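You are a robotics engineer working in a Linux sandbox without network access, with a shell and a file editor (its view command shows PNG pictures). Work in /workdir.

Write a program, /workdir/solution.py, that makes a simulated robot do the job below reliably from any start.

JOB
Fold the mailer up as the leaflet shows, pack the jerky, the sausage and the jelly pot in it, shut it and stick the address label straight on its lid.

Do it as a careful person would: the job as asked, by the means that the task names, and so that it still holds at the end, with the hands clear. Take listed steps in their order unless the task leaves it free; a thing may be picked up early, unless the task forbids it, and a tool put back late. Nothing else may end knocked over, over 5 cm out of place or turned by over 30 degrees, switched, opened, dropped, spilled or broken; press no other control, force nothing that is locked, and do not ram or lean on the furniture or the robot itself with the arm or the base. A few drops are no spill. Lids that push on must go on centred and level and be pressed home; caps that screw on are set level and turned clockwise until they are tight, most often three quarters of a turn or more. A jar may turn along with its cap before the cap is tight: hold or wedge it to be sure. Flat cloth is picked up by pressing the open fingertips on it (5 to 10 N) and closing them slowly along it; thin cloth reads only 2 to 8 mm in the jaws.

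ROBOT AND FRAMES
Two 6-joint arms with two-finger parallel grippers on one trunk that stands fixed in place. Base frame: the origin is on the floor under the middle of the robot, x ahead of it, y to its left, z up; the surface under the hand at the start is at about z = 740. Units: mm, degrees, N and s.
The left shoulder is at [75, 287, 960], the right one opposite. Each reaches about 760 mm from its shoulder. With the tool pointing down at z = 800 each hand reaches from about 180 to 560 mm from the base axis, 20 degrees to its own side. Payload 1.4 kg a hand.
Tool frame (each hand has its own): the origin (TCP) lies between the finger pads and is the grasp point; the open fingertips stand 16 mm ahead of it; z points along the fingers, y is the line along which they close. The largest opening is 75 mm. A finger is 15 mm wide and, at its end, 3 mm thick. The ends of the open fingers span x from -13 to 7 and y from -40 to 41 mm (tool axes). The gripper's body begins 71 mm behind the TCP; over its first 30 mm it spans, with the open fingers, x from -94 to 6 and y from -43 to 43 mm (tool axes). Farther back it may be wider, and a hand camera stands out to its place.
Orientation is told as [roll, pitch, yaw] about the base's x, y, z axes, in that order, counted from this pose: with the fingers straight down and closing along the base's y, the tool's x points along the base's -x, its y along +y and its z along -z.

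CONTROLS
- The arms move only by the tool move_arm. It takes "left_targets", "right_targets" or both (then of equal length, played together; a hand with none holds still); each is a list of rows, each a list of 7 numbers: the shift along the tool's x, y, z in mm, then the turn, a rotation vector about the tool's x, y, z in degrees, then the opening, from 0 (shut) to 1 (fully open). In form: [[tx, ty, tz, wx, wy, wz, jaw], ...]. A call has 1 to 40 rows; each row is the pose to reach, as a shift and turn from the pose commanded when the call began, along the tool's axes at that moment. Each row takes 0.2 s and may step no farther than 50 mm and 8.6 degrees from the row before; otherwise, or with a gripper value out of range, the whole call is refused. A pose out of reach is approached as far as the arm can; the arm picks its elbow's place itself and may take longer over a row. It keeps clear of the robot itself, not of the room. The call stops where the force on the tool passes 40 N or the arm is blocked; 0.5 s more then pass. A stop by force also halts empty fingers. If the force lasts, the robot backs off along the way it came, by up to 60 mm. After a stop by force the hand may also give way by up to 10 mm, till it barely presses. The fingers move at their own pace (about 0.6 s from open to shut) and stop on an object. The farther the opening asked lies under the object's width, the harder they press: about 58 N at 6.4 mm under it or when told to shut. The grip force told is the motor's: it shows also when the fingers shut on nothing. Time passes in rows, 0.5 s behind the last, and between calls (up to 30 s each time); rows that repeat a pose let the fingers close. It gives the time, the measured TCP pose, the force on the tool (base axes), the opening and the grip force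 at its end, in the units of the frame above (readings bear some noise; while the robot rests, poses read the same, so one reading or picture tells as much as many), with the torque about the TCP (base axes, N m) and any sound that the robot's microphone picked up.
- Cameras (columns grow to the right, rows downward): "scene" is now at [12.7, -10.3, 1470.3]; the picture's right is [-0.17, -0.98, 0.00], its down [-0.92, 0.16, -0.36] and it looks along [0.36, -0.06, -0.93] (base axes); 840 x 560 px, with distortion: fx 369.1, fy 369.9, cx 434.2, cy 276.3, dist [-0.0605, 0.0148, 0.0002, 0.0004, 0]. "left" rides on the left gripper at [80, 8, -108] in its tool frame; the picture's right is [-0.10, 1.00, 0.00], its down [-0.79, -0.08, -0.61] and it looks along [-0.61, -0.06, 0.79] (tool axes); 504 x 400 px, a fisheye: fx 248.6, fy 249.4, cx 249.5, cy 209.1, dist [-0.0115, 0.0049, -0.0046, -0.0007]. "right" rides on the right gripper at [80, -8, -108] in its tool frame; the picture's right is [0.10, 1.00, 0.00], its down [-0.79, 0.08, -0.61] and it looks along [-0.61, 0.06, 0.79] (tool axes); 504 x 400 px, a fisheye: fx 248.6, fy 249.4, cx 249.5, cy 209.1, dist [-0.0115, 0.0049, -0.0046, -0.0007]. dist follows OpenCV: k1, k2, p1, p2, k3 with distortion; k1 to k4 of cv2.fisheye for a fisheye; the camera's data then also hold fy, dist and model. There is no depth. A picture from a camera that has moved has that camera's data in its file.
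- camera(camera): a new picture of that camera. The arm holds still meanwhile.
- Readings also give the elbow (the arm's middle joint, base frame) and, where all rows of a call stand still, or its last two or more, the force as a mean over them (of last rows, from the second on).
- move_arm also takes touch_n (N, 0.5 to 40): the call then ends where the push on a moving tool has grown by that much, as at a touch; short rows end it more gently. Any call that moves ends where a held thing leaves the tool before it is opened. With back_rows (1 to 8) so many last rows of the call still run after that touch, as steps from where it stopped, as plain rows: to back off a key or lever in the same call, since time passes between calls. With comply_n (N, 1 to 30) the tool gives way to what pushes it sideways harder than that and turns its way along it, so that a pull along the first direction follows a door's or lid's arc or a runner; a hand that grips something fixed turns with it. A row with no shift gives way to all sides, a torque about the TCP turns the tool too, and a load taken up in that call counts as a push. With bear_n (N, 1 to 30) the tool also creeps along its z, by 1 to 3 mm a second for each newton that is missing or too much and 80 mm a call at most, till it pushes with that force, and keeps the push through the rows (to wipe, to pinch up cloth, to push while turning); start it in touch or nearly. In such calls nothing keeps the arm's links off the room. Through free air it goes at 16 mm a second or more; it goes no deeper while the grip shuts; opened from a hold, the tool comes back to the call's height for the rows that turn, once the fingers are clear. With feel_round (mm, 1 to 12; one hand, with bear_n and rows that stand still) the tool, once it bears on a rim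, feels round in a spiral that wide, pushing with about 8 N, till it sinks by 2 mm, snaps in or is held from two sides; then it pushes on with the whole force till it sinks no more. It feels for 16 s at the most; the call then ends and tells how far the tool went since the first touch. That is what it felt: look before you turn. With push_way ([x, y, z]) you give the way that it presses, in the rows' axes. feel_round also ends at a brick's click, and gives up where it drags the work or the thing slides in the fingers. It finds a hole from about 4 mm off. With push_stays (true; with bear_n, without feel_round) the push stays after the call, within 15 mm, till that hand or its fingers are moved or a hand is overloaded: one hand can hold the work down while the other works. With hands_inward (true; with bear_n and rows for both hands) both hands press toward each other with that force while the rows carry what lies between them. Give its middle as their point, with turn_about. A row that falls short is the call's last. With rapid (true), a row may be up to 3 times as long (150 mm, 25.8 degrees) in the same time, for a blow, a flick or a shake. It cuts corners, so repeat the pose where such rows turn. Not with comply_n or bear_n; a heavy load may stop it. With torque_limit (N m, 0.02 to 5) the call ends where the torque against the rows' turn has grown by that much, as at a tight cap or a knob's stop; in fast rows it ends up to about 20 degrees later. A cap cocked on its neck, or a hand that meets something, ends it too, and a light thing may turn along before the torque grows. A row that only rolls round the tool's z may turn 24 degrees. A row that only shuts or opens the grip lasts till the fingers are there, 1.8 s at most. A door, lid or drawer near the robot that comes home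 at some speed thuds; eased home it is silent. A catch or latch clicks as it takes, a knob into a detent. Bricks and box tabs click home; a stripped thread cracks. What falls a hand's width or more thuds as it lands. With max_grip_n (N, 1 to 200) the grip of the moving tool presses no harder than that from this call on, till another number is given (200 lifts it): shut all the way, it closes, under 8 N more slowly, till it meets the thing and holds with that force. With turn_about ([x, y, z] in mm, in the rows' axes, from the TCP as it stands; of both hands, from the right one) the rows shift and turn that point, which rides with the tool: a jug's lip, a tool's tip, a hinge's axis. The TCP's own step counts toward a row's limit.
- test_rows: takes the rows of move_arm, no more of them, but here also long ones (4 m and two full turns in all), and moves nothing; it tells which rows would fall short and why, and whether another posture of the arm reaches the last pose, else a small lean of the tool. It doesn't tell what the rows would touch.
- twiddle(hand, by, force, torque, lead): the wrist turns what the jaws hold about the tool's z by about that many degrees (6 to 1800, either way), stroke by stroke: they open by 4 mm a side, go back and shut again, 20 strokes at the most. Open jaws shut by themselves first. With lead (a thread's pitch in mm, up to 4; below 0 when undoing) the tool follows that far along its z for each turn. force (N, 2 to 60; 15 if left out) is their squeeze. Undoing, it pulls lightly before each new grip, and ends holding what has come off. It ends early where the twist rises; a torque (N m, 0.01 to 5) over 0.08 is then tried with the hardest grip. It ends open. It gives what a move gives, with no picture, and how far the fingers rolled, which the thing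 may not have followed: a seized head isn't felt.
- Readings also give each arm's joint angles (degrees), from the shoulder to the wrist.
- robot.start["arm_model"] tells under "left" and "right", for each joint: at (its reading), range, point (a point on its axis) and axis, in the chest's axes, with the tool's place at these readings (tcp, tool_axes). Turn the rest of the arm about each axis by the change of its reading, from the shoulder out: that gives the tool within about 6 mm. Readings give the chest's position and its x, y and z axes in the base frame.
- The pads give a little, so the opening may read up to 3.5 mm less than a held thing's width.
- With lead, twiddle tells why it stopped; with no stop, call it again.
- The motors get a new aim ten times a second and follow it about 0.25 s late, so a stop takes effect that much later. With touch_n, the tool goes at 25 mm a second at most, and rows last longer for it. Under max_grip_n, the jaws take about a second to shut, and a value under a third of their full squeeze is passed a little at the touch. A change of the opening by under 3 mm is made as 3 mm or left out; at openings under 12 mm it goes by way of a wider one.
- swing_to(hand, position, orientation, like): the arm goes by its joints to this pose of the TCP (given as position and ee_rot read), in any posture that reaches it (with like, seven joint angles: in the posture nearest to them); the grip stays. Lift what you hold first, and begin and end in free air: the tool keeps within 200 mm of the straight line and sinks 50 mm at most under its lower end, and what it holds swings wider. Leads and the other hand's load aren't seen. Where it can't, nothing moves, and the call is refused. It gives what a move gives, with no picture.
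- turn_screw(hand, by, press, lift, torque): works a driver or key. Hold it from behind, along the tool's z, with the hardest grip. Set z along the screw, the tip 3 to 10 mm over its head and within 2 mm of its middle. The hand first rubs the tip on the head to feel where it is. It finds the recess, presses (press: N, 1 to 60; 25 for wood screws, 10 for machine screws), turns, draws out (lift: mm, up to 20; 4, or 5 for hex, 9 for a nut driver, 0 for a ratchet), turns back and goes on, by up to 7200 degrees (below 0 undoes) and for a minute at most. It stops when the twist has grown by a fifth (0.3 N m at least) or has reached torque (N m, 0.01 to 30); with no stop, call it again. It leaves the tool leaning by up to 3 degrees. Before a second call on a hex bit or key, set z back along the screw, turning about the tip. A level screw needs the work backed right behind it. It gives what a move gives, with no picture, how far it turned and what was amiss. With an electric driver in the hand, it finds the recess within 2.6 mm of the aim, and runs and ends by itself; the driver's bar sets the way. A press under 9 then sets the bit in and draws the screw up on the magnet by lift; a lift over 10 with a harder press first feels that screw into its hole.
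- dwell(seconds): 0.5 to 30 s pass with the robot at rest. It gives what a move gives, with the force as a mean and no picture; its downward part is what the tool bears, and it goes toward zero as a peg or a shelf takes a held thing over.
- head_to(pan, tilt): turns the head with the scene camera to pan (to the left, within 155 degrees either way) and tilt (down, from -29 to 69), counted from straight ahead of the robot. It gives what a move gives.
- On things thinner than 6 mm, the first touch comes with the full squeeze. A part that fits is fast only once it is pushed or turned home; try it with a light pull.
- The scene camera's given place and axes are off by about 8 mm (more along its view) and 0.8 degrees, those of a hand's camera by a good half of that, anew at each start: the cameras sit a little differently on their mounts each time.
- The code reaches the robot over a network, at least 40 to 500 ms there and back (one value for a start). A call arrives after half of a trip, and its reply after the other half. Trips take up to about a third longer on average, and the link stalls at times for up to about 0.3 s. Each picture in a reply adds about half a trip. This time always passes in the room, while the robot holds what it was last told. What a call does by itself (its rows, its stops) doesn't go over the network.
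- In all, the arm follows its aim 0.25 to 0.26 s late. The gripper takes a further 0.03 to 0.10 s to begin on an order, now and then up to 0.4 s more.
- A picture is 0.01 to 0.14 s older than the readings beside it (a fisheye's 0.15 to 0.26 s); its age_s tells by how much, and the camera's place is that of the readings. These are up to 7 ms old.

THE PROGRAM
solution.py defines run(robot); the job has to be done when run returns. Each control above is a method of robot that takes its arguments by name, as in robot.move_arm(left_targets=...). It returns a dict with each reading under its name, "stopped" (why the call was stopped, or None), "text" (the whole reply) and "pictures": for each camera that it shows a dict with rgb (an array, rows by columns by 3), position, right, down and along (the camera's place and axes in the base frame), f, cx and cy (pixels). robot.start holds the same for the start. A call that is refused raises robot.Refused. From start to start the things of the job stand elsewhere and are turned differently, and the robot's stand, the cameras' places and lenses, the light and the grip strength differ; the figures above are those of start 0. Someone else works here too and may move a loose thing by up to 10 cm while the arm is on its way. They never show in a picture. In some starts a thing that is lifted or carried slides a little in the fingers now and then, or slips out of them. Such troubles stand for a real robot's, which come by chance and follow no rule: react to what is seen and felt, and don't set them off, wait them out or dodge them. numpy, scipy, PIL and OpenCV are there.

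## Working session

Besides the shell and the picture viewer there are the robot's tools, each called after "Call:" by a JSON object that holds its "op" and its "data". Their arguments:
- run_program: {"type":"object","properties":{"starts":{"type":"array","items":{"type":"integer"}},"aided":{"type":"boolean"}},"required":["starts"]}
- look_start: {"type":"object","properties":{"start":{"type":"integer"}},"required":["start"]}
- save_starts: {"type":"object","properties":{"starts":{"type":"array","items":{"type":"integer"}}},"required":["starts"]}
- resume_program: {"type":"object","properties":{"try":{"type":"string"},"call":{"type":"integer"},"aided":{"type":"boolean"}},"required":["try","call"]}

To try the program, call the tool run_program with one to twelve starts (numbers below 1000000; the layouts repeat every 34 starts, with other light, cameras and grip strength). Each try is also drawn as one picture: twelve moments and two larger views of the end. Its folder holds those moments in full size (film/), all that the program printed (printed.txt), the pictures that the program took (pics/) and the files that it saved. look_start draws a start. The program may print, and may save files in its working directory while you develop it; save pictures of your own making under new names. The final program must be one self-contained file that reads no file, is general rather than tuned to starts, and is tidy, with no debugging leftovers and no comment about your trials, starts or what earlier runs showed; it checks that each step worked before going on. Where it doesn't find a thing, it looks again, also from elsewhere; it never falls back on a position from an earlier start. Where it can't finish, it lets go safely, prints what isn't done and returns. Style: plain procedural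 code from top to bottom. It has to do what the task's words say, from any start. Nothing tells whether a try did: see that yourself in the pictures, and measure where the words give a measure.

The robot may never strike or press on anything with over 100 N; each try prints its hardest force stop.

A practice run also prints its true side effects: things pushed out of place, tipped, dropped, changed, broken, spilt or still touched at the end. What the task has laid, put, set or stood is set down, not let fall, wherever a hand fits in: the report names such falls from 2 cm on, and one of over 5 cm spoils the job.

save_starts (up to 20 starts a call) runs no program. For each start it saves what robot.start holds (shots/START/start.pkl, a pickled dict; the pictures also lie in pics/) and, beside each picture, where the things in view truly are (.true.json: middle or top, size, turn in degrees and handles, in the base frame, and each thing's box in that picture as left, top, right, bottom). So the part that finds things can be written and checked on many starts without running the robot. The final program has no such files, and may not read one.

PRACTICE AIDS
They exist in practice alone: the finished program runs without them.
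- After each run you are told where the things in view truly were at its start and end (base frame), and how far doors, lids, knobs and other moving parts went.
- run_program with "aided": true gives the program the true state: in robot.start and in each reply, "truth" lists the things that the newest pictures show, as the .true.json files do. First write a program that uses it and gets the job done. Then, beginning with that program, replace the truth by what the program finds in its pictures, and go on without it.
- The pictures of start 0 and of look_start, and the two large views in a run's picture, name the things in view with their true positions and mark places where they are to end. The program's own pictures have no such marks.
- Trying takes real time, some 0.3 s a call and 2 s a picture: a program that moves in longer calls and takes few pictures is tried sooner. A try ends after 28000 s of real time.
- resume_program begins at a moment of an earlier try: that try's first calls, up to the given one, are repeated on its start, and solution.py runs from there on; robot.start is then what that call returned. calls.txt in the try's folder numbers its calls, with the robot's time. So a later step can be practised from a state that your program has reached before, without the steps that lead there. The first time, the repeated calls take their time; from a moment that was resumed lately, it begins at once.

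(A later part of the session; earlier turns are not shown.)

```bash
cd /workdir && cat src/3_room.py src/5_pack.py src/9_run.py
```

```text
# ---------------------------------------------------------------- finding and carrying the foods

GRIP_FORCE = 8
GRIP_HEIGHT = {'sausage': 9, 'jerky': 7, 'jelly pot': 14}  # of the fingertips over the thing's foot
MAP_CORNER, MAP_CELL, MAP_SHAPE = vec(0, -900), 4, (450, 250)


def locate(name):
    """Find a food or the label anywhere on the table, from more than one side if need be."""
    hand = 'right' if name == 'label' else 'left'
    s, best = SIDE[hand], None
    for camera, spot in (('scene', None), (hand, None), (hand, (400, 330)), (hand, (400, 130)), (hand, (330, 480))):
        if spot:
            travel(hand, tip(vec(spot[0], s * spot[1], 960), DOWN, OPEN))
        found = find_thing(take_picture(camera), name, (450, s * 270), 380)
        if found and (not best or found.score > best.score):
            best = found
        if best and best.score > .5:
            break
    if not best:
        raise Failure(f'the {name} was not found')
    S.things[name] = best
    return best


def locate_nearby(name):
    """Find a food with the left hand's camera near where it was, or else anywhere."""
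    found = find_thing(take_picture('left'), name, S.things[name].place, 130)
    if not found or found.score < .5:
        park('left')
        return locate(name)
    S.things[name] = found
    return found


def rectangle(place, turn, length, width):
    corners = vec([1, 1, 0], [-1, 1, 0], [-1, -1, 0], [1, -1, 0]) * (length / 2, width / 2, 0)
    return place + corners @ rot(Z, turn).T


def footprint(name):
    return rectangle(S.things[name].place, S.things[name].turn, *THINGS[name].size[:2])


def label_way():
    """The direction from the label's free end, which faces the robot, into the feeder."""
    way = rot(Z, S.things['label'].turn) @ X
    return way * np.sign(way[0])


def feeder_outline():
    label = S.things['label']
    return closed_line(rectangle(label.place + 42 * label_way(), label.turn, 120, 120), 10)


def room_from(polygons):
    """A function that tells how far points on the table lie from the nearest of these polygons."""
    taken = draw(MAP_SHAPE, [(polygon[:, :2] - MAP_CORNER) / MAP_CELL for polygon in polygons])
    distance = cv2.distanceTransform(1 - taken, cv2.DIST_L2, 5).clip(0, 100) * MAP_CELL
    return lambda points: sample(distance, (points[..., :2] - MAP_CORNER) / MAP_CELL)


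def room_from_others(name):
    return room_from([footprint(other) for other in FOODS if other != name and other not in S.packed])


def holding_pose(name, place, R, lift=0):
    return tip(place + Z * (GRIP_HEIGHT[name] + lift), R)


def can_set(name, place, R):
    return all(ease('left', holding_pose(name, place, R, lift)) > 4 for lift in (0, 45, 90))


def grasps(name, tilts):
    """Tool axes with which the left hand can take a food where it lies, the best first."""
    thing, room, options = S.things[name], room_from_others(name), []
    reach = THINGS[name].size[1] / 2 + 14
    for turn in range(0, 360, 20) if name == 'jelly pot' else (thing.turn, thing.turn + 180):
        way = rot(Z, turn) @ X
        fingers = thing.place + vec([7, reach, 0], [7, -reach, 0], [-20, reach, 0], [-20, -reach, 0]) @ frame(-Z, way).T
        for tilt in tilts:
            R = tilted(-way, tilt, way)
            if can_set(name, thing.place, R):
                joints = min(20, margin('left', holding_pose(name, thing.place, R)))
                options.append((abs(tilt) - joints - 4 * min(12, room(fingers).min()), R))
    return [R for _, R in sorted(options, key=lambda option: option[0])]


def rake_in(name):
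    """Draw a food that no grasp reaches toward the middle of the left arm's range."""
    thing = S.things[name]
    way = unit(vec(450, 380, TABLE_Z) - thing.place)
    behind = thing.place + way * (((footprint(name) - thing.place) @ way).min() - 14) + 10 * Z
    outward = unit((thing.place - shoulder('left')) * (1, 1, 0))
    R = max((tilted(outward, tilt, -outward) for tilt in range(-30, 51, 10)),
            key=lambda axes: min(20, ease('left', tip(behind, axes)), ease('left', tip(behind + 60 * Z, axes))) - axes[2, 2])
    travel('left', tip(behind + 60 * Z, R, 25), 100)
    move('left', tip(behind, R), tip(behind + 85 * way, R), tip(behind + 75 * way + 70 * Z, R), step=10)


def pick(name, plan):
    """Take a food with the left hand. plan() gives the tool axes to use and what else goes with them."""
    width = THINGS[name].size[1]
    for _ in range(5):
        choice = plan()
        if not choice:
            return None
        R, place, turn = choice[0], S.things[name].place, S.things[name].turn
        travel('left', (*holding_pose(name, place, R, 60)[:2], min(OPEN, width + 22)), 100)
        seen = locate_nearby(name)
        turned = 0 if name == 'jelly pot' else wrap(2 * (seen.turn - turn)) / 2
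        if np.linalg.norm(seen.place - place) > 15 or abs(turned) > 8 or np.linalg.norm(where('left') - place) > 100:
            continue
        R = rot(Z, turned) @ R
        over, down = (holding_pose(name, seen.place, R, lift) for lift in (40, 0))
        move('left', over)
        trail = (where('left') - over[0] - R @ TIP) * (1, 1, 0)
        move('left', (down[0] - .7 * trail, R, None), step=12)
        if where('left')[2] < TABLE_Z + GRIP_HEIGHT[name] + 7:
            jaws('left', 0, max_grip_n=GRIP_FORCE)
            if abs(jaw_gap('left') - width) < 9:
                move('left', holding_pose(name, seen.place, R, 48), step=15)
                if holds(name):
                    return rot(Z, -turned) @ R, *choice[1:]
            jaws('left', min(OPEN, width + 22))
        move('left', holding_pose(name, seen.place, R, 90))
        locate_nearby(name)
    raise Failure(f'the {name} could not be picked up')


def holds(name):
    return abs(jaw_gap('left') - THINGS[name].size[1]) < 12


def free_spot(name, keep_out):
    """A grasp for a food and the handiest place outside `keep_out` where that grasp can set it."""
    thing, others = S.things[name], room_from_others(name)
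    outline = closed_line(footprint(name), 15) - thing.place
    places = vec(450, 450, TABLE_Z) + square(260, 13).reshape(-1, 3)
    options = []
    for turn in [0] if name == 'jelly pot' else np.arange(0, 180, 15):
        points = places[:, None] + outline @ rot(Z, turn).T
        on_table = (points[..., 0].min(1) > S.table.front + 8) & (points[..., 1].max(1) < S.table.left - 12) & \
                   (points[..., 0].max(1) < S.table.back - 15)
        room = np.minimum(keep_out(points).min(1) - 12, others(points).min(1) - 30)
        cost = np.abs(np.hypot(*(places - shoulder('left'))[:, :2].T) - 350).clip(110) - 3 * room.clip(0, 12) + \
            .15 * np.linalg.norm(places - thing.place, axis=1)
        options += [(cost[i], places[i], turn) for i in np.flatnonzero(on_table & (room > 0))]
    ways = grasps(name, (0, 10, 20, 30, 40, 50, -10, -20, -30))
    for _, place, turn in sorted(options, key=lambda option: option[0])[:150]:
        for R in ways[:12]:
            for spin in (0, 30, -30, 60, -60, 90, -90) if name == 'jelly pot' else (turn, turn + 180):
                if can_set(name, place, rot(Z, spin) @ R):
                    return R, place, spin
    return None


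def set_aside(name, keep_out):
    """Move a food to a free place within easy reach."""
    choice = pick(name, lambda: free_spot(name, keep_out))
    if choice:
        R, place, spin = choice
        R = rot(Z, spin) @ R
        travel('left', holding_pose(name, place, R, 48))
        if holds(name):
            move('left', holding_pose(name, place, R, 12), holding_pose(name, place, R), step=10)
        jaws('left', min(OPEN, THINGS[name].size[1] + 20))
        move('left', holding_pose(name, place, R, 90))
        S.things[name].place = place
    else:
        rake_in(name)
    locate_nearby(name)


# ---------------------------------------------------------------- making room and laying out the blank

BLANK_MIDDLE = vec(0, 45, 0)
BLANK_RADIUS = 280
CREEP = .35
DRAG_POINTS = [(x, y) for x in (-65, 65) for y in (-96, 0, 96, 165, 220, 280)] + [(x, 0) for x in (-210, -135, 135, 210)]


def choose_spots():
    """Where the floor is to lie for the walls, for the right side and for the rest: clear of the feeder."""
    x = max(385, S.table.front + 80)
    dx, y = (feeder_outline() - (x, 0, 0))[:, :2].T

    def clear_of_disc(radius):
        return np.max(y + np.sqrt((radius ** 2 - dx ** 2).clip(0)), where=np.abs(dx) < radius, initial=-999)

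    def clear_of_hook(reach):
        return np.max(y + reach + 140, where=(dx > -70) & (dx < 150), initial=-999)

    walls = max(-30, clear_of_disc(BLANK_RADIUS + 12) - BLANK_MIDDLE[1], clear_of_disc(265), clear_of_hook(131))
    rest = max(-30, np.max(y + 250, where=np.abs(dx) < 200, initial=-999))
    S.spots = {'walls': (x, walls, 0), 'right': (x, max(walls, clear_of_hook(247)), -90), 'rest': (x, rest, -90)}


def blank_route():
    """Poses of the blank's middle from where it lies to its place for the walls: first shifted, then turned."""
    x, y, yaw = S.spots['walls']
    start, goal = box_point(*BLANK_MIDDLE), vec(x, y, TABLE_Z) + BLANK_MIDDLE
    corner = vec(start[0], goal[1], TABLE_Z) if goal[1] > start[1] else vec(goal[0], start[1], TABLE_Z)
    corner = (start + goal) / 4 + corner / 2
    turn = wrap(yaw - S.box['yaw'])
    route = [(middle, S.box['yaw']) for a, b in ((start, corner), (corner, goal))
             for middle in np.linspace(a, b, int(np.linalg.norm(b - a) / 20) + 1, endpoint=False)]
    return route + [(goal, S.box['yaw'] + part) for part in np.linspace(0, turn, int(abs(turn) / 6) + 2)]


def work_area():
    """Room from all that the card and the hands will sweep on the table."""
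    boxes = []
    for middle, yaw in blank_route():
        x, y, _ = middle - rot(Z, yaw) @ BLANK_MIDDLE
        boxes.append({**S.box, 'x': x, 'y': y, 'yaw': yaw})
    for x, y, yaw in np.linspace(S.spots['walls'], S.spots['right'], 13):
        boxes.append({**S.box, 'x': x, 'y': y, 'yaw': yaw, 'back': 90, 'front': 90})
    x, y, _ = S.spots['walls']
    hooks = [rectangle(vec(x + 42, y + 225, 0), 0, 150, 450), rectangle(vec(x + 35, S.spots['rest'][1] + 190, 0), 0, 150, 380)]
    return room_from(hooks + [rim for box in boxes for rim in np.split(card_points(box)[0], RIM_ENDS)])


def make_room():
    """Move the foods that lie where the mailer is to be folded."""
    locate('label')
    choose_spots()
    for name in FOODS:
        locate(name)
    for _ in range(9):
        keep_out = work_area()
        in_the_way = [name for name in FOODS if keep_out(closed_line(footprint(name), 10)).min() < 4]
        if not in_the_way:
            return
        set_aside(next((name for name in in_the_way if free_spot(name, keep_out)), in_the_way[0]), keep_out)
    raise Failure('the foods could not be moved out of the way')


def drag_poses(points, route):
    """Both hands' poses with their fingertips on two points of the blank, as far as they can follow its route.

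    The fingertips creep on the card, so they go farther than it is meant to.
    """
    poses, (first_middle, first_yaw) = [], route[0]
    for middle, yaw in route:
        middle, yaw = middle + CREEP * (middle - first_middle), yaw + CREEP * (yaw - first_yaw)
        spots = {hand: middle + rot(Z, yaw) @ (vec(*point, 3) - BLANK_MIDDLE) for hand, point in zip(SIDE, points)}
        apart, nearest = spots['left'] - spots['right'], min(spot[0] for spot in spots.values())
        if apart[1] < 120 or np.linalg.norm(apart) < 185 or nearest < S.table.front + 20:
            break
        pair = {hand: tip(spot, tilted(-SIDE[hand] * unit(apart), 20, rot(Z, -35 * SIDE[hand]) @ (shoulder(hand) - spot)), 0)
                for hand, spot in spots.items()}
        if min(ease(hand, (p + lift * Z, R)) for hand, (p, R, _) in pair.items() for lift in (0, 70)) < 10:
            break
        poses.append(pair)
    return poses


def drag_blank():
    """Press both hands on the blank and take it as far along its route as they can."""
    route = blank_route()
    pairs = sorted(((a, b) for a in DRAG_POINTS for b in DRAG_POINTS), key=lambda pair: -np.hypot(*np.subtract(*pair)))
    poses = max((drag_poses(pair, route) for pair in pairs), key=len)
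    if len(poses) < 2:
        raise Failure('the blank lies out of reach')
    move_hands({hand: [(p + 70 * Z, R, 0)] for hand, (p, R, _) in poses[0].items()}, step=40)
    move_hands({hand: [(p + 10 * Z, R, 0), lean(hand, (p, R, 0), -10 * Z)] for hand, (p, R, _) in poses[0].items()}, step=15)
    for hand in SIDE:
        points = np.array([p + R @ TIP for p, R, _ in (pair[hand] for pair in poses)])
        for pair, way in zip(poses[1:], unit(np.diff(points, axis=0) + 1e-6)):
            pair[hand] = lean(hand, pair[hand], 5 * way - 10 * Z)
    move_hands({hand: [pair[hand] for pair in poses[1:]] for hand in SIDE}, step=15)
    lift_off('left', 'right', height=70)
    middle, yaw = route[len(poses) - 1]
    S.box['x'], S.box['y'], _ = middle - rot(Z, yaw) @ BLANK_MIDDLE
    S.box['yaw'] = wrap(yaw)


def is_at(spot, slack=15, turn=5):
    x, y, yaw = S.spots[spot]
    return np.hypot(S.box['x'] - x, S.box['y'] - y) < slack and abs(wrap(S.box['yaw'] - yaw)) < turn


def lay_out_blank():
    """Bring the blank in front of the robot, its lid to the left."""
    park('left', 'right')
    for _ in range(14):
        look('left', 'right')
        if is_at('walls'):
            return park('left', 'right')
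        drag_blank()
    raise Failure('the blank could not be laid out')


# ---------------------------------------------------------------- packing

PACKING = {'sausage': (8, 3), 'jerky': (-11, 3), 'jelly pot': (-10, 23)}  # y in the mailer, height of the foot


def over_mailer(R, y):
    """The left hand's way in over the side wall, clear of the lid, with its fingertips 125 mm up."""
    return [tip(box_point(*point), R) for point in ((-190, -60, 130), (0, -50, 130), (0, y - 8, 115))]


def push_sausage_back(R):
    def at(y, z, force=0, gap=0):
        return lean('left', tip(box_point(0, y, z), R, gap), box_way(0, force, 0))

    move('left', at(8, 55, gap=None), at(-15, 55, gap=None), at(-25, 55), at(-25, 55), at(-28, 22), step=15)
    move('left', at(-10, 20, 1), at(19, 20, 1.5), at(19, 20, 2.5), step=6)
    move('left', at(5, 25), step=15)


def put_in(name, R):
    """Set the food in the left hand down in the mailer; tells whether it was still held then."""
    y, foot = PACKING[name]
    camera_side = in_box(box_point(0, 0, 0) + R[:, 0])
    R = rot(Z, 180 - np.degrees(np.arctan2(camera_side[1], camera_side[0]))) @ R
    way_in = over_mailer(R, y)
    travel('left', way_in[0])
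    if not holds(name):
        return False
    move('left', *way_in[1:], holding_pose(name, box_point(0, y, foot), R, 45))
    over, down = (holding_pose(name, box_point(0, y, foot), R, lift) for lift in (45, 1))
    trail = (where('left') - over[0] - R @ TIP) * (1, 1, 0)
    move('left', (down[0] - .7 * trail, R, None), step=10)
    held = holds(name)
    jaws('left', THINGS[name].size[1] + 9)
    if name == 'sausage':
        push_sausage_back(R)
    move('left', tip(box_point(0, y, 80), R), step=15)
    move('left', *way_in[::-1])
    return held


def lies_in_mailer(name):
    x, y, _ = in_box(S.things[name].place)
    return abs(x) < 92 and abs(y) < 60


def pack(name):
    for _ in range(6):
        choice = pick(name, lambda: grasps(name, (0, 10, 20))[:1])
        if not choice:
            set_aside(name, room_from([rectangle(box_point(0, 0, 0), S.box['yaw'], 440, 500)]))
            continue
        done = put_in(name, choice[0])
        jaws('left', OPEN, max_grip_n=200)
        park('left')
        look('left')
        if done or locate(name) and lies_in_mailer(name):
            return S.packed.append(name)
    raise Failure(f'the {name} could not be packed')


# ---------------------------------------------------------------- the job

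STEPS = (
    ('finding the blank', calibrate),
    ('making room', make_room),
    ('laying out the blank', lay_out_blank),
    ('folding up the front wall', fold_front_wall),
    ('folding up the back wall', fold_back_wall),
    ('turning', lambda: carry_to('right')),
    ('folding in the right ears', lambda: fold_ears('right')),
    ('locking the right side', lambda: fold_side('right')),
    ('folding in the left ears', lambda: fold_ears('left')),
    ('locking the left side', lambda: fold_side('left')),
    ('packing the sausage', lambda: pack('sausage')),
    ('packing the jerky', lambda: pack('jerky')),
    ('packing the jelly pot', lambda: pack('jelly pot')),
    ('folding in the wings of the lid', crease_wings),
    ('folding in the tuck flap', crease_flap),
    ('shutting the lid', shut_lid),
    ('sticking the label on', stick_label),
)


def begin(robot):
    S.robot, S.reply = robot, robot.start
    S.command = {hand: (*read_pose(hand), min(OPEN, jaw_gap(hand))) for hand in SIDE}
    S.errors = {'scene': np.zeros(6), 'left': np.zeros(15), 'right': np.zeros(15)}
    S.adrift, S.things, S.packed, S.fixed, S.clicks = set(SIDE), {}, [], {}, 0


def let_go():
    """Set down a food that the left hand may hold, and take both hands away."""
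    if S.command['left'][2] == 0 and jaw_gap('left') > 25:
        p, R, _ = commanded('left')
        move('left', (p - Z * (where('left')[2] - TABLE_Z - 8), R, None), step=5, touch_n=8)
    move_hands({hand: [(None, None, np.clip(jaw_gap(hand) + 15, 35, OPEN))] for hand in SIDE})
    lift_off(*SIDE)
    park(*SIDE)


def run(robot):
    begin(robot)
    for number, (_, step) in enumerate(STEPS):
        try:
            step()
        except Failure as failure:
            print(f'Stopped: {failure}. Not done:', ', '.join(name for name, _ in STEPS[number:]))
            with suppress(Failure):
                let_go()
            return
    print('The mailer is folded, packed, shut and labelled.')
```

```bash
cd /workdir && cat src/6_close.py src/7_label.py; cat dev/harness.py; cat dev/log.sh
```

```text
# ---------------------------------------------------------------- shutting the lid

LID_HINGE = vec(0, 62.5, 70.7)
LID_LENGTH = 119


def lid_opening():
    return 180 - S.box['back'] - S.box['lid']


def lid_axes(opening):
    """The way along the lid and the way its inner face looks, when it stands open by this angle."""
    c, s = cos_sin(opening)
    return vec(0, -c, s), vec(0, -s, -c)


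def both_hands(pose, stages, **options):
    move_hands({hand: [pose(hand, *stage) for stage in stages] for hand in SIDE}, **options)


def look_at_lid(**expected):
    ranges = {'lid': (-60, 95), 'flap': (-10, 120), 'left wing': (-10, 110), 'right wing': (-10, 110)}
    S.box.update({name.replace('_', ' '): angle for name, angle in expected.items()})
    park('left', 'right')
    look('left', 'right', **{name: (S.box[name], *limits) for name, limits in ranges.items()})


def pinching_wing(hand, opening, fold, gap, back=0):
    """Jaws on both faces of a wing that is folded by this angle."""
    s = -SIDE[hand]
    c, n = cos_sin(fold)
    along, inward = lid_axes(opening)
    point = LID_HINGE + 90 * s * X + 72 * along + 36 * (c * s * X + n * inward)
    along, inward = lid_axes(min(opening, 102 - gap / 15))
    out = c * s * X + n * inward
    z = -unit(along + out)
    return tip(box_point(*(point - back * z)), frame(box_way(*z), box_way(*out)), gap)


def crease_wings():
    """Bend the wings past square, one at a time, as the hands would meet between them."""
    for _ in range(4):
        opening, folds = lid_opening(), {hand: S.box[hand + ' wing'] for hand in SIDE}
        if min(folds.values()) > 50:
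            return
        for hand in SIDE:
            travel(hand, pinching_wing(hand, opening, folds[hand], OPEN, 55))
        move_hands({hand: [pinching_wing(hand, opening, folds[hand], OPEN)] for hand in SIDE}, step=15)
        move_hands({hand: [pinching_wing(hand, opening / 2 + 51, folds[hand], 40), pinching_wing(hand, 102, folds[hand], 8)]
                    for hand in SIDE}, step=10)
        move_hands({hand: [(None, None, 0)] for hand in SIDE}, max_grip_n=30)
        move_hands({hand: [pinching_wing(hand, 102, fold, 0) for fold in np.linspace(folds[hand], 88, 4)] for hand in SIDE},
                   step=10, turn=6)
        for first in SIDE:
            move_hands({hand: [pinching_wing(hand, 102, 118 if hand == first else 66, 0)] for hand in SIDE}, step=10, turn=6)
            dwell(2)
        both_hands(pinching_wing, [(102, 64, 0)], step=15)
        move_hands({hand: [(None, None, 40)] for hand in SIDE}, max_grip_n=200)
        both_hands(pinching_wing, [(102, 64, 40, 55)], step=15)
        both_hands(lambda hand: (box_point(-230 * SIDE[hand], 0, 210), None, None), [()])
        look_at_lid(left_wing=63, right_wing=63)
    raise Failure('the wings of the lid could not be folded in')


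def pinching_flap(opening, fold, slope, gap, back=0):
    """The left jaws on both faces of the tuck flap; `slope` is theirs, counted like the lid's opening."""
    z = -.866 * lid_axes(slope)[0] + .5 * X
    point = LID_HINGE - 15 * X + LID_LENGTH * lid_axes(opening)[0] + 30 * lid_axes(opening - fold)[0]
    return tip(box_point(*(point - back * z)), frame(box_way(*z), box_way(-1, 0, 0)), gap)


def crease_flap():
    for _ in range(4):
        opening, fold = lid_opening(), S.box['flap']
        if fold > 48:
            return
        slope = min(70, opening - fold)
        travel('left', pinching_flap(min(opening, 105), fold, min(50, slope), OPEN, 50))
        move('left', pinching_flap(opening, fold, slope, OPEN, 50), pinching_flap(opening, fold, slope, OPEN), step=15)
        move('left', pinching_flap(opening / 2 + 55, fold / 2 + 10, slope / 2 + 40, 40), pinching_flap(110, 25, 80, 8), step=10)
        jaws('left', 0, max_grip_n=30)
        move('left', pinching_flap(110, 50, 50, 0), pinching_flap(113, 80, 25, 0), pinching_flap(122, 110, 6, 0), step=10, turn=6)
        dwell(5)
        move('left', pinching_flap(116, 65, 50, 0), step=15)
        jaws('left', 40, max_grip_n=200)
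        move('left', pinching_flap(116, 65, 50, 40, 60), (box_point(-230, -40, 230), None, None), step=15)
        look_at_lid(flap=62)
    raise Failure('the tuck flap could not be folded in')


def steering_wing(hand, opening, fold, reach, gap, force=0, drag=0, off=0, up=0):
    """One open finger presses a wing inward, `reach` from its hinge, while the other drives the lid."""
    s = -SIDE[hand]
    (c, n), (along, inward) = cos_sin(fold), lid_axes(opening)
    out, push = c * s * X + n * inward, c * inward - n * s * X
    R = rot(box_way(1, 0, 0), np.interp(opening, (30, 100), (38, 5))) @ rot(Z, 16 * s) @ \
        tilted(box_way(-s, 0, 0), 32, box_way(-s, 0, 0))
    point = LID_HINGE + s * (90 + off) * X + np.interp(opening, (40, 80), (80, 68)) * along + reach * out - 2 * push + up * Z
    pose = tip(box_point(*point), R, gap, x=6, y=np.sign(R[:, 1] @ box_way(*inward)) * (gap / 2 + 1.5))
    return lean(hand, pose, box_way(*(force * push + drag * inward)))


def enter_wings():
    """Lower the lid with the wings held in, so far that they stay caught between the side walls."""
    opening = max(lid_opening(), 78)
    for hand in SIDE:
        travel(hand, steering_wing(hand, opening, 62, 46, 70, off=70))
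    both_hands(steering_wing, [(opening, 62, 46, 70, 0, 0, 10), (opening - 2, 75, 46, 68, 1),
                               (opening - 6, 90, 45, 58, 1.5), (opening - 8, 104, 43, 50, 2)], step=10)
    both_hands(steering_wing, [stage for stage in (
        (90, 104, 42, 48, 2, .4), (75, 103, 40, 46, 2, .7), (60, 103, 38, 44, 2, 1), (48, 102, 36, 42, 1.8, 1),
        (32, 96, 34, 42, 1.5, 1.2)) if stage[0] < opening - 8], step=10)
    both_hands(steering_wing, [(24, 91, 24, 28, .5, 1.8)], step=8)
    dwell(4)
    both_hands(steering_wing, [(36, 88, 26, 40), (46, 88, 34, 60, 0, 0, 25), (46, 88, 34, 60, 0, 0, 70, 30)], step=10)
    look_at_lid(lid=40, left_wing=88, right_wing=88)


def over_flap(opening, fold, force=0, slope=None, gap=None, on_lid=False, up=0):
    """The left jaws astride the ridge of lid and flap. Without a gap they hold the flap at this fold."""
    (along, inward), (flap_along, flap_inward) = lid_axes(opening), lid_axes(opening - fold)
    front = LID_HINGE + LID_LENGTH * along + 40 * flap_along - 2 * flap_inward
    back = LID_HINGE + (LID_LENGTH - 40) * along - 2 * inward
    across, gap = (vec(0, *cos_sin(slope)), gap) if gap else (unit(back - front), np.linalg.norm(back - front))
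    middle = back - across * gap / 2 if on_lid else front + across * gap / 2
    R = frame(box_way(.45, across[2], -across[1]), box_way(-1, 0, 0))
    return lean('left', tip(box_point(*(middle + vec(-10, 0, up))), R, gap, x=6), -force * Z)


def tuck_flap():
    """Squeeze the flap in so that it clears the front wall, and press the lid home."""
    opening, fold = lid_opening(), S.box['flap']
    low = max(40, opening - 8)
    travel('left', over_flap(opening, fold - 10, 0, 10, OPEN, up=30), 210)
    move('left', over_flap(opening, fold - 10, 0, 10, OPEN), step=10)
    follow('left', [over_flap(angle, bend, 0, 8, gap) for angle, bend, gap in zip(
        np.linspace(opening, low, 5), np.linspace(fold + 5, 112, 5), (75, 75, 75, 68, 60))], 5)
    follow('left', [over_flap(angle, 118) for angle in (low, *np.arange(low - 6, 40, -8), 38, 33, 28)] + [over_flap(22, 112)], 5)
    move('left', over_flap(19, 100, 3.5, 25, 50, True), over_flap(16, 100, 3.5, 12, 72, True), step=10)
    move('left', over_flap(0, 90, 4, 12, 72, True), over_flap(0, 90, 10, 12, 72, True), step=8)
    dwell(10)
    move('left', over_flap(0, 90, 0, 12, 72, True, 10), over_flap(0, 90, 0, 12, 72, True, 130), step=20)
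    look_at_lid(lid=90, flap=89, left_wing=89, right_wing=89)


def raise_lid(opening):
    """Lift the lid by a fingertip under its flap."""
    R = tilted(box_way(1, 0, 0), 65, box_way(0, -1, 0))

    def under(angle, aside=0, force=0, down=0):
        point = LID_HINGE + LID_LENGTH * lid_axes(angle)[0] + 48 * lid_axes(angle - S.box['flap'])[0]
        return lean('left', tip(box_point(*(point - vec(64 + aside, 0, down))), R, 0), force * Z)

    start = lid_opening()
    travel('left', under(start, 90, down=28), 130)
    move('left', under(start, down=28), *(under(angle, force=1.5) for angle in np.linspace(start, opening, 5)), step=10)
    dwell(3)
    move('left', under(opening - 20, down=15), under(opening - 20, 90, down=15), step=15)
    look_at_lid(lid=100 - opening)


def shut_lid():
    for _ in range(10):
        opening, wings_in = lid_opening(), min(S.box['left wing'], S.box['right wing']) > 72
        if opening < 8 and S.box['flap'] > 75:
            S.fixed.update({'back': 90, 'lid': 91, 'flap': 89, 'left wing': 89, 'right wing': 89})
            return S.box.update(S.fixed)
        if opening < 36:
            raise_lid(62)
        elif opening < 60 or opening < 85 and wings_in:
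            tuck_flap()
        else:
            enter_wings()
    raise Failure('the lid could not be shut')


# ---------------------------------------------------------------- the label

LABEL_SPOT = vec(25, 0, 69)  # on the lid, beside the print
LABEL_REACH = 68  # of the held label beyond the fingertips
LABEL_DROOP = 5
LABELLING_X = 460


def push_mailer_away():
    """The hand that lays the label needs room before the mailer. Two fingertips push it there and square it."""
    way = rot(Z, 3) @ X
    for _ in range(4):
        lack, wall = LABELLING_X - S.box['x'], box_point(0, -68, 25)
        if lack < 15 and S.box['yaw'] > -93:
            return

        def at(ahead, up=0, force=0):
            return lean('left', tip(wall + ahead * way + up * Z, tilted(way, 8, -way), 70), force * way)

        lack = np.clip(lack - 22, 0, 70)
        travel('left', at(-30, 85))
        move('left', at(-30), at(0, 0, 2), at(lack, 0, 2.5), step=12)
        move('left', at(lack - 25, 5), at(lack - 25, 85), step=20)
        S.box['x'], S.box['y'], _ = box_point(0, 0, 0) + (lack + 22) * way
        park('left')
        look('left')


def label_grip(way, point, tilt, swing, camera, gap):
    """The right hand's lower fingertip at `point`. The plane between the jaws dips toward `way`; the hand swings in it."""
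    R = tilted(way, tilt, camera * np.cross(Z, way))
    upward = np.sign(R[2, 1])
    return tip(point, rot(upward * R[:, 1], swing) @ R, gap, y=-upward * gap / 2)


def taking_poses(grip, shift=0):
    """Under the label's free end, up with it between the jaws, and off its backing."""
    way = label_way()
    end = S.things['label'].place + THINGS['label'].face * Z - 42 * way + shift
    return [label_grip(way, end + ahead * way + height * Z, *grip, gap) for ahead, height, gap in (
        (-12, 40, 45), (-12, -12, 45), (13, -20, 45), (13, -10, 45), (11, -2, 45), (13, 6, 45),
        *((13, 6, gap) for gap in range(40, -1, -5)), (13, 6, 0), (18, 20, 0), (26, 40, 0), (30, 65, 0), (30, 78, 0))]


def laying_poses(grip, aside=0):
    """The label's far end onto the lid, the rest after it, and the fingers out from under it."""
    (c, s), reach, far = cos_sin(50), LABEL_REACH, 42
    return [label_grip(box_way(0, 1, 0), box_point(*(LABEL_SPOT + (aside, far - back, height))), tilt, *grip[1:], gap)
            for back, height, tilt, gap in (
                (reach * s, reach * c + 35, 50, 0), (reach * s, reach * c + 12, 50, 0), (reach * s, reach * c, 50, 0),
                (reach * .88, 30, 55, 0), (reach * .95, 16, 58, 0), (reach * .98, 7, 60, 0),
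                (reach * .98, 7, 60, 8), (reach * .98, 7, 60, 16), (92, 7, 60, 16), (100, 70, 45, 16))]


def showing_pose(grip):
    return label_grip(box_way(0, 1, 0), box_point(25, -20, 150), 75, *grip[1:], 0)


def best_grip(shift=0):
    """The ease, in taking and laying, of the best tilt, swing and camera's side for the label; and those."""
    options = []
    for grip in ((tilt, swing, camera) for tilt in (45, 40, 35) for swing in range(-45, 46, 15) for camera in (1, -1)):
        room = min(12, *(ease('right', pose) for pose in [*taking_poses(grip, shift), showing_pose(grip), *laying_poses(grip)]))
        options.append((3 * room + grip[0] - .3 * abs(grip[1]), room, grip))
    return max(options)[1:]


def take_label():
    """Peel the label off its feeder; gives the grip, or None if the feeder had been moved."""
    before = locate('label').place
    _, grip = best_grip()
    travel('right', taking_poses(grip)[0], 130)
    seen = find_thing(take_picture('right'), 'label', before, 60)
    if not seen or np.linalg.norm(seen.place - before) > 15:
        return None
    S.things['label'] = seen
    poses = taking_poses(grip)
    move('right', *poses[1:3], step=10)
    move('right', *poses[3:], step=4)
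    return grip


def held_label(grip):
    """Show the label to the scene camera: how far it is turned and lies to the left in the jaws, or None."""
    travel('right', showing_pose(grip), 150)
    view = take_picture('scene')
    p, R = true_pose('right', read_joints('right'), S.errors['right'])
    upward, fingertips = R[:, 1] * np.sign(R[2, 1]), p + R @ TIP
    along = rot(upward, -grip[1]) @ R[:, 2]
    plane = np.column_stack([along, np.cross(upward, along), upward]) @ rot(Y, LABEL_DROOP)
    layers, middle = [colour(view, 'white')], fingertips + (LABEL_REACH - 42) * plane[:, 0]
    _, middle, turn = match(view, layers, label_stencil, middle, 24, range(-40, 41, 5), 3, plane)
    score, middle, turn = match(view, layers, label_stencil, middle, 6, turn + np.arange(-5, 5.1, .5), 1, plane)
    return (turn, (middle - fingertips) @ plane @ rot(Z, turn) @ Y) if score > .35 else None


def press_label(y, gap):
    """The left fingertips over the label and pressing on it: shut on its middle line, or open near its edges."""
    way = box_way(0, 1, 0) if gap else box_way(1, 0, 0)
    point, R = box_point(*(LABEL_SPOT + y * Y)), tilted(way, 35, -way)
    return tip(point + 12 * Z, R, gap), lean('left', tip(point, R, gap), -6 * Z)


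def lay_label(grip):
    """Lay the label on the lid, true to its edges, and pin it while the fingers leave; tells whether it was held."""
    held = held_label(grip)
    if not held:
        return False
    turn, aside = held
    poses = laying_poses((grip[0], grip[1] - turn, grip[2]), aside)
    move('right', *poses[:2], step=10)
    move('right', *poses[2:6], step=4)
    over, down = press_label(15, 0)
    travel('left', (over[0] + 50 * Z, *over[1:]))
    move('left', over, down, step=10)
    move('right', *poses[6:9], step=3)
    move('right', poses[9], step=15)
    move('left', over, step=10)
    return True


def stick_label():
    push_mailer_away()
    for _ in range(4):
        grip = take_label()
        laid = grip and lay_label(grip)
        park('right')
        if laid:
            break
    else:
        raise Failure('the label could not be brought to the lid')
    for gap, rows in ((0, (0, -18, -36, 36)), (40, (36, 18, 0, -18, -36))):
        for y in rows:
            over, down = press_label(y, gap)
            move('left', over, step=20)
            move('left', down, down, over, step=10)
    lift_off('left', height=60)
    park('left')
    view = look('left', 'right')[0]
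    label = find_thing(view, 'label', box_point(*LABEL_SPOT), 60, LABEL_SPOT[2] - THINGS['label'].face)
    if not label or abs(wrap(2 * (label.turn - S.box['yaw'] - 90))) > 10:
        raise Failure('the label is not seen to lie straight on the lid')


import sys,os,glob,pickle,time,traceback; sys.path.insert(0,'/workdir/dev')
import numpy as np, cv2, main
from main import *
np.set_printoptions(precision=1,suppress=True,linewidth=200)
SH={'front':('front wall','F'),'back':('back wall','B'),'lid':('lid','lid'),'flap':('tuck flap','tf')}
for s in('left','right'):
    for a,b,c in(('front ear','front ear','fe'),('back ear','back ear','be'),('wing','lid wing','w'),('outer','outer wall','o'),('top','wall top','t'),('inner','inner wall','i')): SH[f'{s} {a}']=(f'{s} {b}',s[0]+c)
H=SimpleNamespace(n=0,truth={},now={},last={},verbose=0,dump=0,k=0)
def tang(n):
    t=H.now.get('mailer '+SH[n][0]); return t['now'] if t else None
def changes():
    o=[]; m=H.now.get('mailer')
    if m:
        v=(*m['centre'],m['yaw'],m['tilt'])
        if np.abs(np.subtract(v,H.last.get('M',0))).max()>1.5: H.last['M']=v; o.append('M%.0f,%.0f,%.0f y%.0f t%.0f'%(v[0],v[1],v[2]-741,v[3],v[4]))
    for n in SH:
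        a=tang(n)
        if a is not None and abs(a-H.last.get(n,0))>1.4: H.last[n]=a; o.append(f'{SH[n][1]}={a:.0f}')
    for n in FOODS+('address label','label feeder'):
        t=H.now.get(n)
        if t and n not in getattr(S,'packed',()):
            v=(*t['centre'],t['yaw'],t['tilt'])
            if np.abs(np.subtract(v,H.last.get(n,0))).max()>2: H.last[n]=v; o.append(n[:5]+'%.0f,%.0f,%.0f y%.0f t%.0f'%(v[0],v[1],v[2]-740,v[3],v[4]))
    return ' '.join(o)
def caller():
    f=[x for x in traceback.extract_stack() if x.filename.endswith('main.py') and x.name not in('call','send','move','move_hands','jaws','dwell','take_picture','travel','park','look','follow','lift_off','both_hands','<listcomp>')]
    return f'{f[-1].name[:12]}:{f[-1].lineno}' if f else ''
class Spy:
    def __init__(s,r): s.r=r; s.start=r.start; s.Refused=r.Refused
    def __getattr__(s,n):
        def f(**k):
            r=getattr(s.r,n)(**k); H.n+=1
            if r.get('truth') is not None: H.now={t['name']:t for t in r['truth']}; H.truth.update(H.now)
            c=changes(); x=[f'{k}:{r[k]}'[:150] for k in r if 'out of reach' in k or k=='heard']+([f"STOP {r['stopped']}"[:110]] if r.get('stopped') else [])
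            if (c and n!='camera') or x or (H.verbose and n=='move_arm'):
                hs=[h for h in SIDE if h+'_targets' in k]; old=S.reply; t=''
                if hs and hasattr(S,'box'):
                    S.reply=r; t=' '.join(f"{h[0]}{in_box(where(h)).round().astype(int)}g{jaw_gap(h):.0f}".replace('  ',' ') for h in hs); S.reply=old
                print(f"  {H.n} {caller()} {c}",t,*x)
            elif c: print(f"  {H.n} seen {c}")
            return r
        return f
def overlay(v,lines=True):
    im=v.rgb[...,::-1].copy(); g=np.log(.45)/np.log(np.clip(np.median(im)/255,.1,.8)); im=(255*(im/255.)**min(1,g)).astype(np.uint8)
    im=cv2.resize(im,None,fx=2,fy=2,interpolation=cv2.INTER_CUBIC); uv=project(v,card_points(S.box)[0])*2+.5
    for p in np.split(uv,RIM_ENDS)*lines: cv2.polylines(im,[(p*16).astype(np.int32)],True,(0,255,0),1,cv2.LINE_AA,4)
    return im
_look=main.look
def look(*a,**k):
    t0=time.process_time(); before=dict(S.box); V=_look(*a,**k); m=H.truth.get('mailer'); o=''
    if m:
        T={n:(H.truth.get('mailer '+SH[n][0]) or {}).get('now') for n in SH}
        o=f"err {S.box['x']-m['centre'][0]:.1f},{S.box['y']-m['centre'][1]:.1f},{wrap(S.box['yaw']-m['yaw']):.1f} "+' '.join(f"{SH[n][1]}={S.box[n]:.0f}/{T[n]:.0f}" for n in SH if T[n] is not None and (abs(S.box[n]-T[n])>3 or (n.replace(' ','_') in k or n in k) and abs(T[n]-before[n])>3))
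    else: o=f"{S.box['x']:.0f},{S.box['y']:.0f},{S.box['yaw']:.0f} "+' '.join(f"{SH[n][1]}={S.box[n]:.0f}" for n in SH if abs(S.box[n]-before[n])>3)
    print(f"  {H.n} LOOK {caller()} d{disagreement(V[0]):.3f} {time.process_time()-t0:.1f}s",o)
    est=dict(S.box)
    if H.cheat:
        for n in SH:
            if tang(n) is not None or SH[n][0] and H.truth.get('mailer '+SH[n][0]): S.box[n]=H.truth['mailer '+SH[n][0]]['now']
    if H.dump: pickle.dump(dict(before=before,after=est,a=a,k=k,table=S.table,truth=dict(H.truth),views=[{x:y for x,y in vars(v).items() if not(isinstance(y,np.ndarray) and y.ndim==2 and y.size>9)} for v in V]),open(f'look{H.n:04d}.pkl','wb'))
    return V
main.look=look
_ft=main.find_thing
def find_thing(view,name,*a,**k):
    f=_ft(view,name,*a,**k); t=H.now.get('address label' if name=='label' else name)
    print(f"  {H.n} find {name} {view.camera}",f and f"{f.score:.2f} "+(f"err {(f.place-t['centre'])[:2]} {wrap(2*(f.turn-t['yaw']-90*(name=='label')))/2*(name!='jelly pot'):.0f}" if t else f"{f.place[:2]} {f.turn}")); return f
main.find_thing=find_thing
_hl=main.held_label
def held_label(g):
    r=_hl(g); print('  held',g,r); return r
main.held_label=held_label
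def key(r): return vec(r['time'],sum(r['left_position']),sum(r['right_position']),sum(r['left_ee_rot']),sum(r['right_ee_rot']))
def drive(robot,stop=99,verbose=0,dump=1,steps=None,after=None,cheat=0):
    begin(Spy(robot)); k=0; out=sys.stdout; t00=time.time(); log=[]
    if robot.start['time']>0:
        d=lambda f:np.abs((vec(*map(float,os.path.basename(f)[:-4].split('_')))-key(robot.start))*[.5,3,3,3,3]).sum()-1e-5*(os.path.getmtime(f)-time.time())
        f=min(glob.glob('/workdir/dev/ck2/*.pkl'),key=d); a,b=pickle.load(open(f,'rb')); vars(S).update(a); vars(H).update(b); k=H.k; print('checkpoint',round(d(f),1),k,H.n)
    H.verbose=verbose; H.cheat=cheat; H.dump=dump; steps=steps or main.STEPS
    sys.stdout=open('log.txt','w')
    try:
        for i in range(k,len(steps)+1):
            H.k=i
            if i: pickle.dump(({k:v for k,v in vars(S).items() if k not in('robot','reply')},vars(H)),open('/workdir/dev/ck2/%.1f_%.1f_%.1f_%.1f_%.1f.pkl'%tuple(key(S.reply)),'wb'))
            log.append(f'{i}@{H.n}')
            if i>=min(stop,len(steps)): break
            print(f"== {i} {steps[i][0]} call {H.n} t{S.reply['time']:.0f} real {time.time()-t00:.0f}"); steps[i][1]()
        if after: after()
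    except Failure as e: print('FAILURE',e); log.append(f'FAILURE {e}')
    except Exception: traceback.print_exc(file=sys.stdout); log.append(traceback.format_exc()[-500:])
    finally: sys.stdout.close(); sys.stdout=out
    print(*log,f'real {time.time()-t00:.0f}s')
#!/bin/bash
d=$(ls -d /workdir/runs/${1}* | sort | tail -1); echo $d; cat $d/log.txt
```

```bash
cd /workdir && sed -n '/== 6/,$p' runs/085_start22/log.txt | cut -c1-220 | head -120
```

```text
== 6 folding in the right ears call 271 t507 real 646
  279 fold_ear:1372 rfe=-5 r[144 -70 14]g0
  280 fold_ear:1372 F=90 rfe=5 r[144 -62 15]g0
  281 fold_ear:1372 F=92 rfe=19 r[143 -51 12]g0
  282 fold_ear:1372 rfe=40 r[136 -35 18]g0
  283 fold_ear:1372 rfe=61 r[125 -20 19]g0
  284 fold_ear:1372 F=90 rfe=74 r[114 -19 20]g0
  285 fold_ear:1372 F=86 rfe=88 r[103 -15 20]g0
  286 fold_ear:1372 F=85 rfe=101 r[ 91 -15 20]g0
  287 fold_ear:1372 rfe=117 r[ 77 -20 18]g0
  288 fold_ear:1372 F=82 rfe=130 r[ 69 -26 18]g0
  289 fold_ear:1372 F=80 rfe=147 r[ 60 -36 17]g0
  292 fold_ear:1374 rfe=88 r[129 -30 16]g0
  296 fold_ear:1372 rbe=-12 r[132 91  5]g0
  297 fold_ear:1372 rbe=-9 r[139 84 10]g0
  298 fold_ear:1372 rbe=4 r[143 71 13]g0
  299 fold_ear:1372 rbe=18 r[142 60 16]g0
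  300 fold_ear:1372 rbe=31 r[141 48 19]g0
  301 fold_ear:1372 rbe=46 r[135 35 22]g0
  302 fold_ear:1372 rbe=63 r[123 26 24]g0
  303 fold_ear:1372 rbe=78 r[111 21 25]g0
  304 fold_ear:1372 rbe=93 r[98 21 26]g0
  305 fold_ear:1372 rbe=106 r[86 20 25]g0
  306 fold_ear:1372 rbe=119 r[77 26 25]g0
  307 fold_ear:1372 rbe=134 r[66 30 23]g0
  308 fold_ear:1372 rbe=150 r[58 41 25]g0
  311 fold_ear:1374 rbe=90 r[129 32 24]g0
  314 LOOK fold_ears:1505 d0.000 1.2s err 2.5,4.7,0.1 F=80/80 lid=-29/-33 rfe=82/88 rbe=87/90
  317 right_back_w:1392 rw=3 r[129 123 92]g0
  318 right_back_w:1392 B=82 lid=-30 rw=5 r[129 109 99]g0
  319 right_back_w:1392 B=85 lid=-28 rw=10 r[130 98 106]g0
  320 right_back_w:1392 B=92 lid=-26 rw=8 r[130 88 116]g0
  321 right_back_w:1392 lid=-18 rw=15 r[128 73 123]g0
  324 right_back_w:1394 B=85 rw=5 r[180 103 113]g0
  327 right_front_:1407 F=92 r[ 81 -71 45]g0
  328 right_front_:1408 F=86 r[ 81 -96 107]g0
  330 LOOK right_walls:1493 d0.000 0.6s err 3.3,4.4,0.5 F=83/86 lid=-21/-19 rfe=82/88 rw=-1/5
== 7 locking the right side call 330 t617 real 787
  346 hook:1225 ro=5 rt=3 ri=3 r[242 -5 21]g0
  347 hook:1226 ro=0 rt=1 ri=1 r[256 -8 21]g0
  359 hook:1231 ro=5 rt=4 ri=4 r[241 -8 21]g0
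  360 hook:1232 ro=11 rt=11 ri=10 r[231 -8 51]g0
  361 raise_side:1418 ro=86 rt=7 ri=6 r[101 -11 119]g0
  363 LOOK raise_side:1420 d0.004 0.5s err 2.3,6.6,0.2 rfe=81/89 rw=-1/5 ro=86/86 rt=1/6 ri=7/6
  364 roll_over:1441 rfe=90 ro=90 r[122  2 104]g75
  365 roll_over:1442 rt=94 ri=17 r[89 -5 60]g72
  366 lock_side:1469 rt=98 ri=61 r[91 31 28]g28
  367 lock_side:1471 ri=64 r[91 31 20]g28
  368 lock_side:1473 M389,24,2 y-92 t1 rt=70 ri=110 r[89 33 23]g9 STOP stopped in row 1 (left hand): the force on the tool passed its limit at 40 N (the readings are from after
  370 lock_side:1474 M388,23,0 y-92 t0 r[98 31 20]g8
  371 lock_side:1475 rt=89 ri=90 r[97 31 18]g20 heard:click, click
  373 lock_side:1480 B=87 r[95 32 21]g34
  374 lock_side:1481 F=87 r[ 96 33 108]g34
  375 fold_side:1518 lid=-20 l[-45 -24 94]g0
  382 LOOK fold_side:1522 d0.000 0.6s err 2.1,5.1,0.6 rfe=83/90 rbe=84/90 rw=1/5 ro=96/90
== 8 folding in the left ears call 382 t700 real 903
  386 carry_to:1333 M380,-7,1 y-91 t0 F=89 r[ 58 -67 36]g2
  393 LOOK look_at_wall:1251 d0.000 1.0s err 2.6,4.7,0.6 
  397 carry_to:1333 M378,-29,1 y-91 t0 r[ 28 -62 36]g2
  404 LOOK look_at_wall:1251 d0.000 0.9s err 3.0,4.6,0.6 lbe=-15/-18
  412 fold_ear:1372 lfe=-3 l[-142 -68  15]g0
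  413 fold_ear:1372 lfe=9 l[-144 -59  13]g0
  414 fold_ear:1372 lfe=22 l[-141 -49  13]g0
  415 fold_ear:1372 lfe=38 l[-138 -35  12]g0
  416 fold_ear:1372 lfe=62 l[-124 -20  19]g0
  417 fold_ear:1372 lfe=76 l[-114 -16  18]g0
  418 fold_ear:1372 lfe=90 l[-102 -15  17]g0
  419 fold_ear:1372 lfe=102 l[-90 -15 16]g0
  420 fold_ear:1372 lfe=121 l[-76 -20 17]g0
  421 fold_ear:1372 lfe=133 l[-68 -25 17]g0
  422 fold_ear:1372 lfe=154 l[-58 -36 16]g0
  425 fold_ear:1374 lfe=91 l[-130 -28  15]g0
  429 fold_ear:1372 lbe=-14 l[-135  84  8]g0
  430 fold_ear:1372 lbe=-7 l[-141  78  15]g0
  431 fold_ear:1372 lbe=10 l[-145  65  15]g0
  432 fold_ear:1372 lbe=23 l[-142  53  14]g0
  433 fold_ear:1372 lbe=34 l[-141  43  16]g0
  434 fold_ear:1372 lbe=55 l[-130  27  15]g0
  435 fold_ear:1372 lbe=68 l[-119  20  15]g0
  436 fold_ear:1372 lbe=81 l[-108  17  15]g0
  437 fold_ear:1372 lbe=94 l[-95 15 15]g0
  438 fold_ear:1372 lbe=108 l[-84 18 14]g0
  439 fold_ear:1372 lbe=117 l[-77 22 14]g0
  440 fold_ear:1372 lbe=129 lw=-2 l[-68 28 12]g0
  441 fold_ear:1372 M381,-31,0 y-93 t0 lbe=133 lw=1 l[-63 32 12]g0
  443 fold_ear:1373 lfe=93 
  444 fold_ear:1374 lfe=88 lbe=79 l[-129  28  17]g0
  447 LOOK fold_ears:1505 d0.000 0.8s err 3.7,4.1,0.4 lfe=84/88 lbe=77/79
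  451 fold_ear:1372 lbe=84 l[-105  18  17]g0
  452 fold_ear:1372 lbe=98 l[-93 16 16]g0
  453 fold_ear:1372 lbe=108 l[-85 19 15]g0
  454 fold_ear:1372 lbe=121 l[-76 25 13]g0
  455 fold_ear:1372 M383,-33,0 y-94 t0 lbe=135 l[-64 31 11]g0
  456 fold_ear:1372 lfe=90 l[-64 32 12]g0
  458 fold_ear:1374 lfe=89 lbe=80 l[-128  28  15]g0
  461 LOOK fold_ears:1505 d0.000 0.9s err 4.5,4.2,0.4 lfe=84/89
== 9 locking the left side call 461 t841 real 1084
  462 hook:1219 lid=-22 l[-267  -7  91]g0
  480 hook:1225 lo=5 lt=3 li=3 l[-243  -8  20]g0
  481 hook:1226 lo=0 lt=1 li=1 l[-256  -9  19]g0
  491 hook:1231 lo=6 lt=5 li=4 l[-240  -9  22]g0
  492 hook:1232 lo=13 lt=10 li=9 l[-231  -9  50]g0
  493 raise_side:1418 lo=86 lt=7 li=6 l[-101  -9 118]g0
  495 LOOK raise_side:1420 d0.000 0.7s err 3.5,3.4,0.3 lfe=84/89 lo=84/86 lt=13/7 li=3/6
  496 roll_over:1441 lbe=90 lo=90 l[-121  1 104]g75
  497 roll_over:1442 lt=98 li=15 l[-90 -9 58]g72
  498 lock_side:1469 li=56 l[-88 32 29]g31
  499 lock_side:1471 li=63 l[-90 32 19]g28
  500 lock_side:1473 lt=91 li=72 l[-91 32 19]g26
  504 lock_side:1479 M385,-33,0 y-95 t0 l[-90 32 19]g25
  513 lock_side:1476 li=74 l[-95 26 13]g25
  515 lock_side:1480 li=66 l[-89 34 22]g36
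  516 lock_side:1481 lbe=85 lo=51 lt=57 li=43 l[-93 33 111]g36
  522 LOOK fold_side:1522 d0.006 0.7s err 3.6,4.7,-0.1 lbe=90/85 lo=51/51 lt=90/57 li=90/43
  525 LOOK fold_side:1526 d0.000 1.0s err 3.5,4.4,0.1 lbe=90/85 lt=49/57 li=50/43
  531 regain_side:1456 lfe=90 lbe=90 lo=90 l[-70 -8 63]g63
  532 lock_side:1469 lt=92 li=70 l[-91 30 25]g27
  533 lock_side:1471 lt=94 l[-91 29 18]g27
  534 lock_side:1473 lt=88 li=76 l[-91 29 18]g24
  549 lock_side:1480 li=71 l[-92 31 22]g34
```

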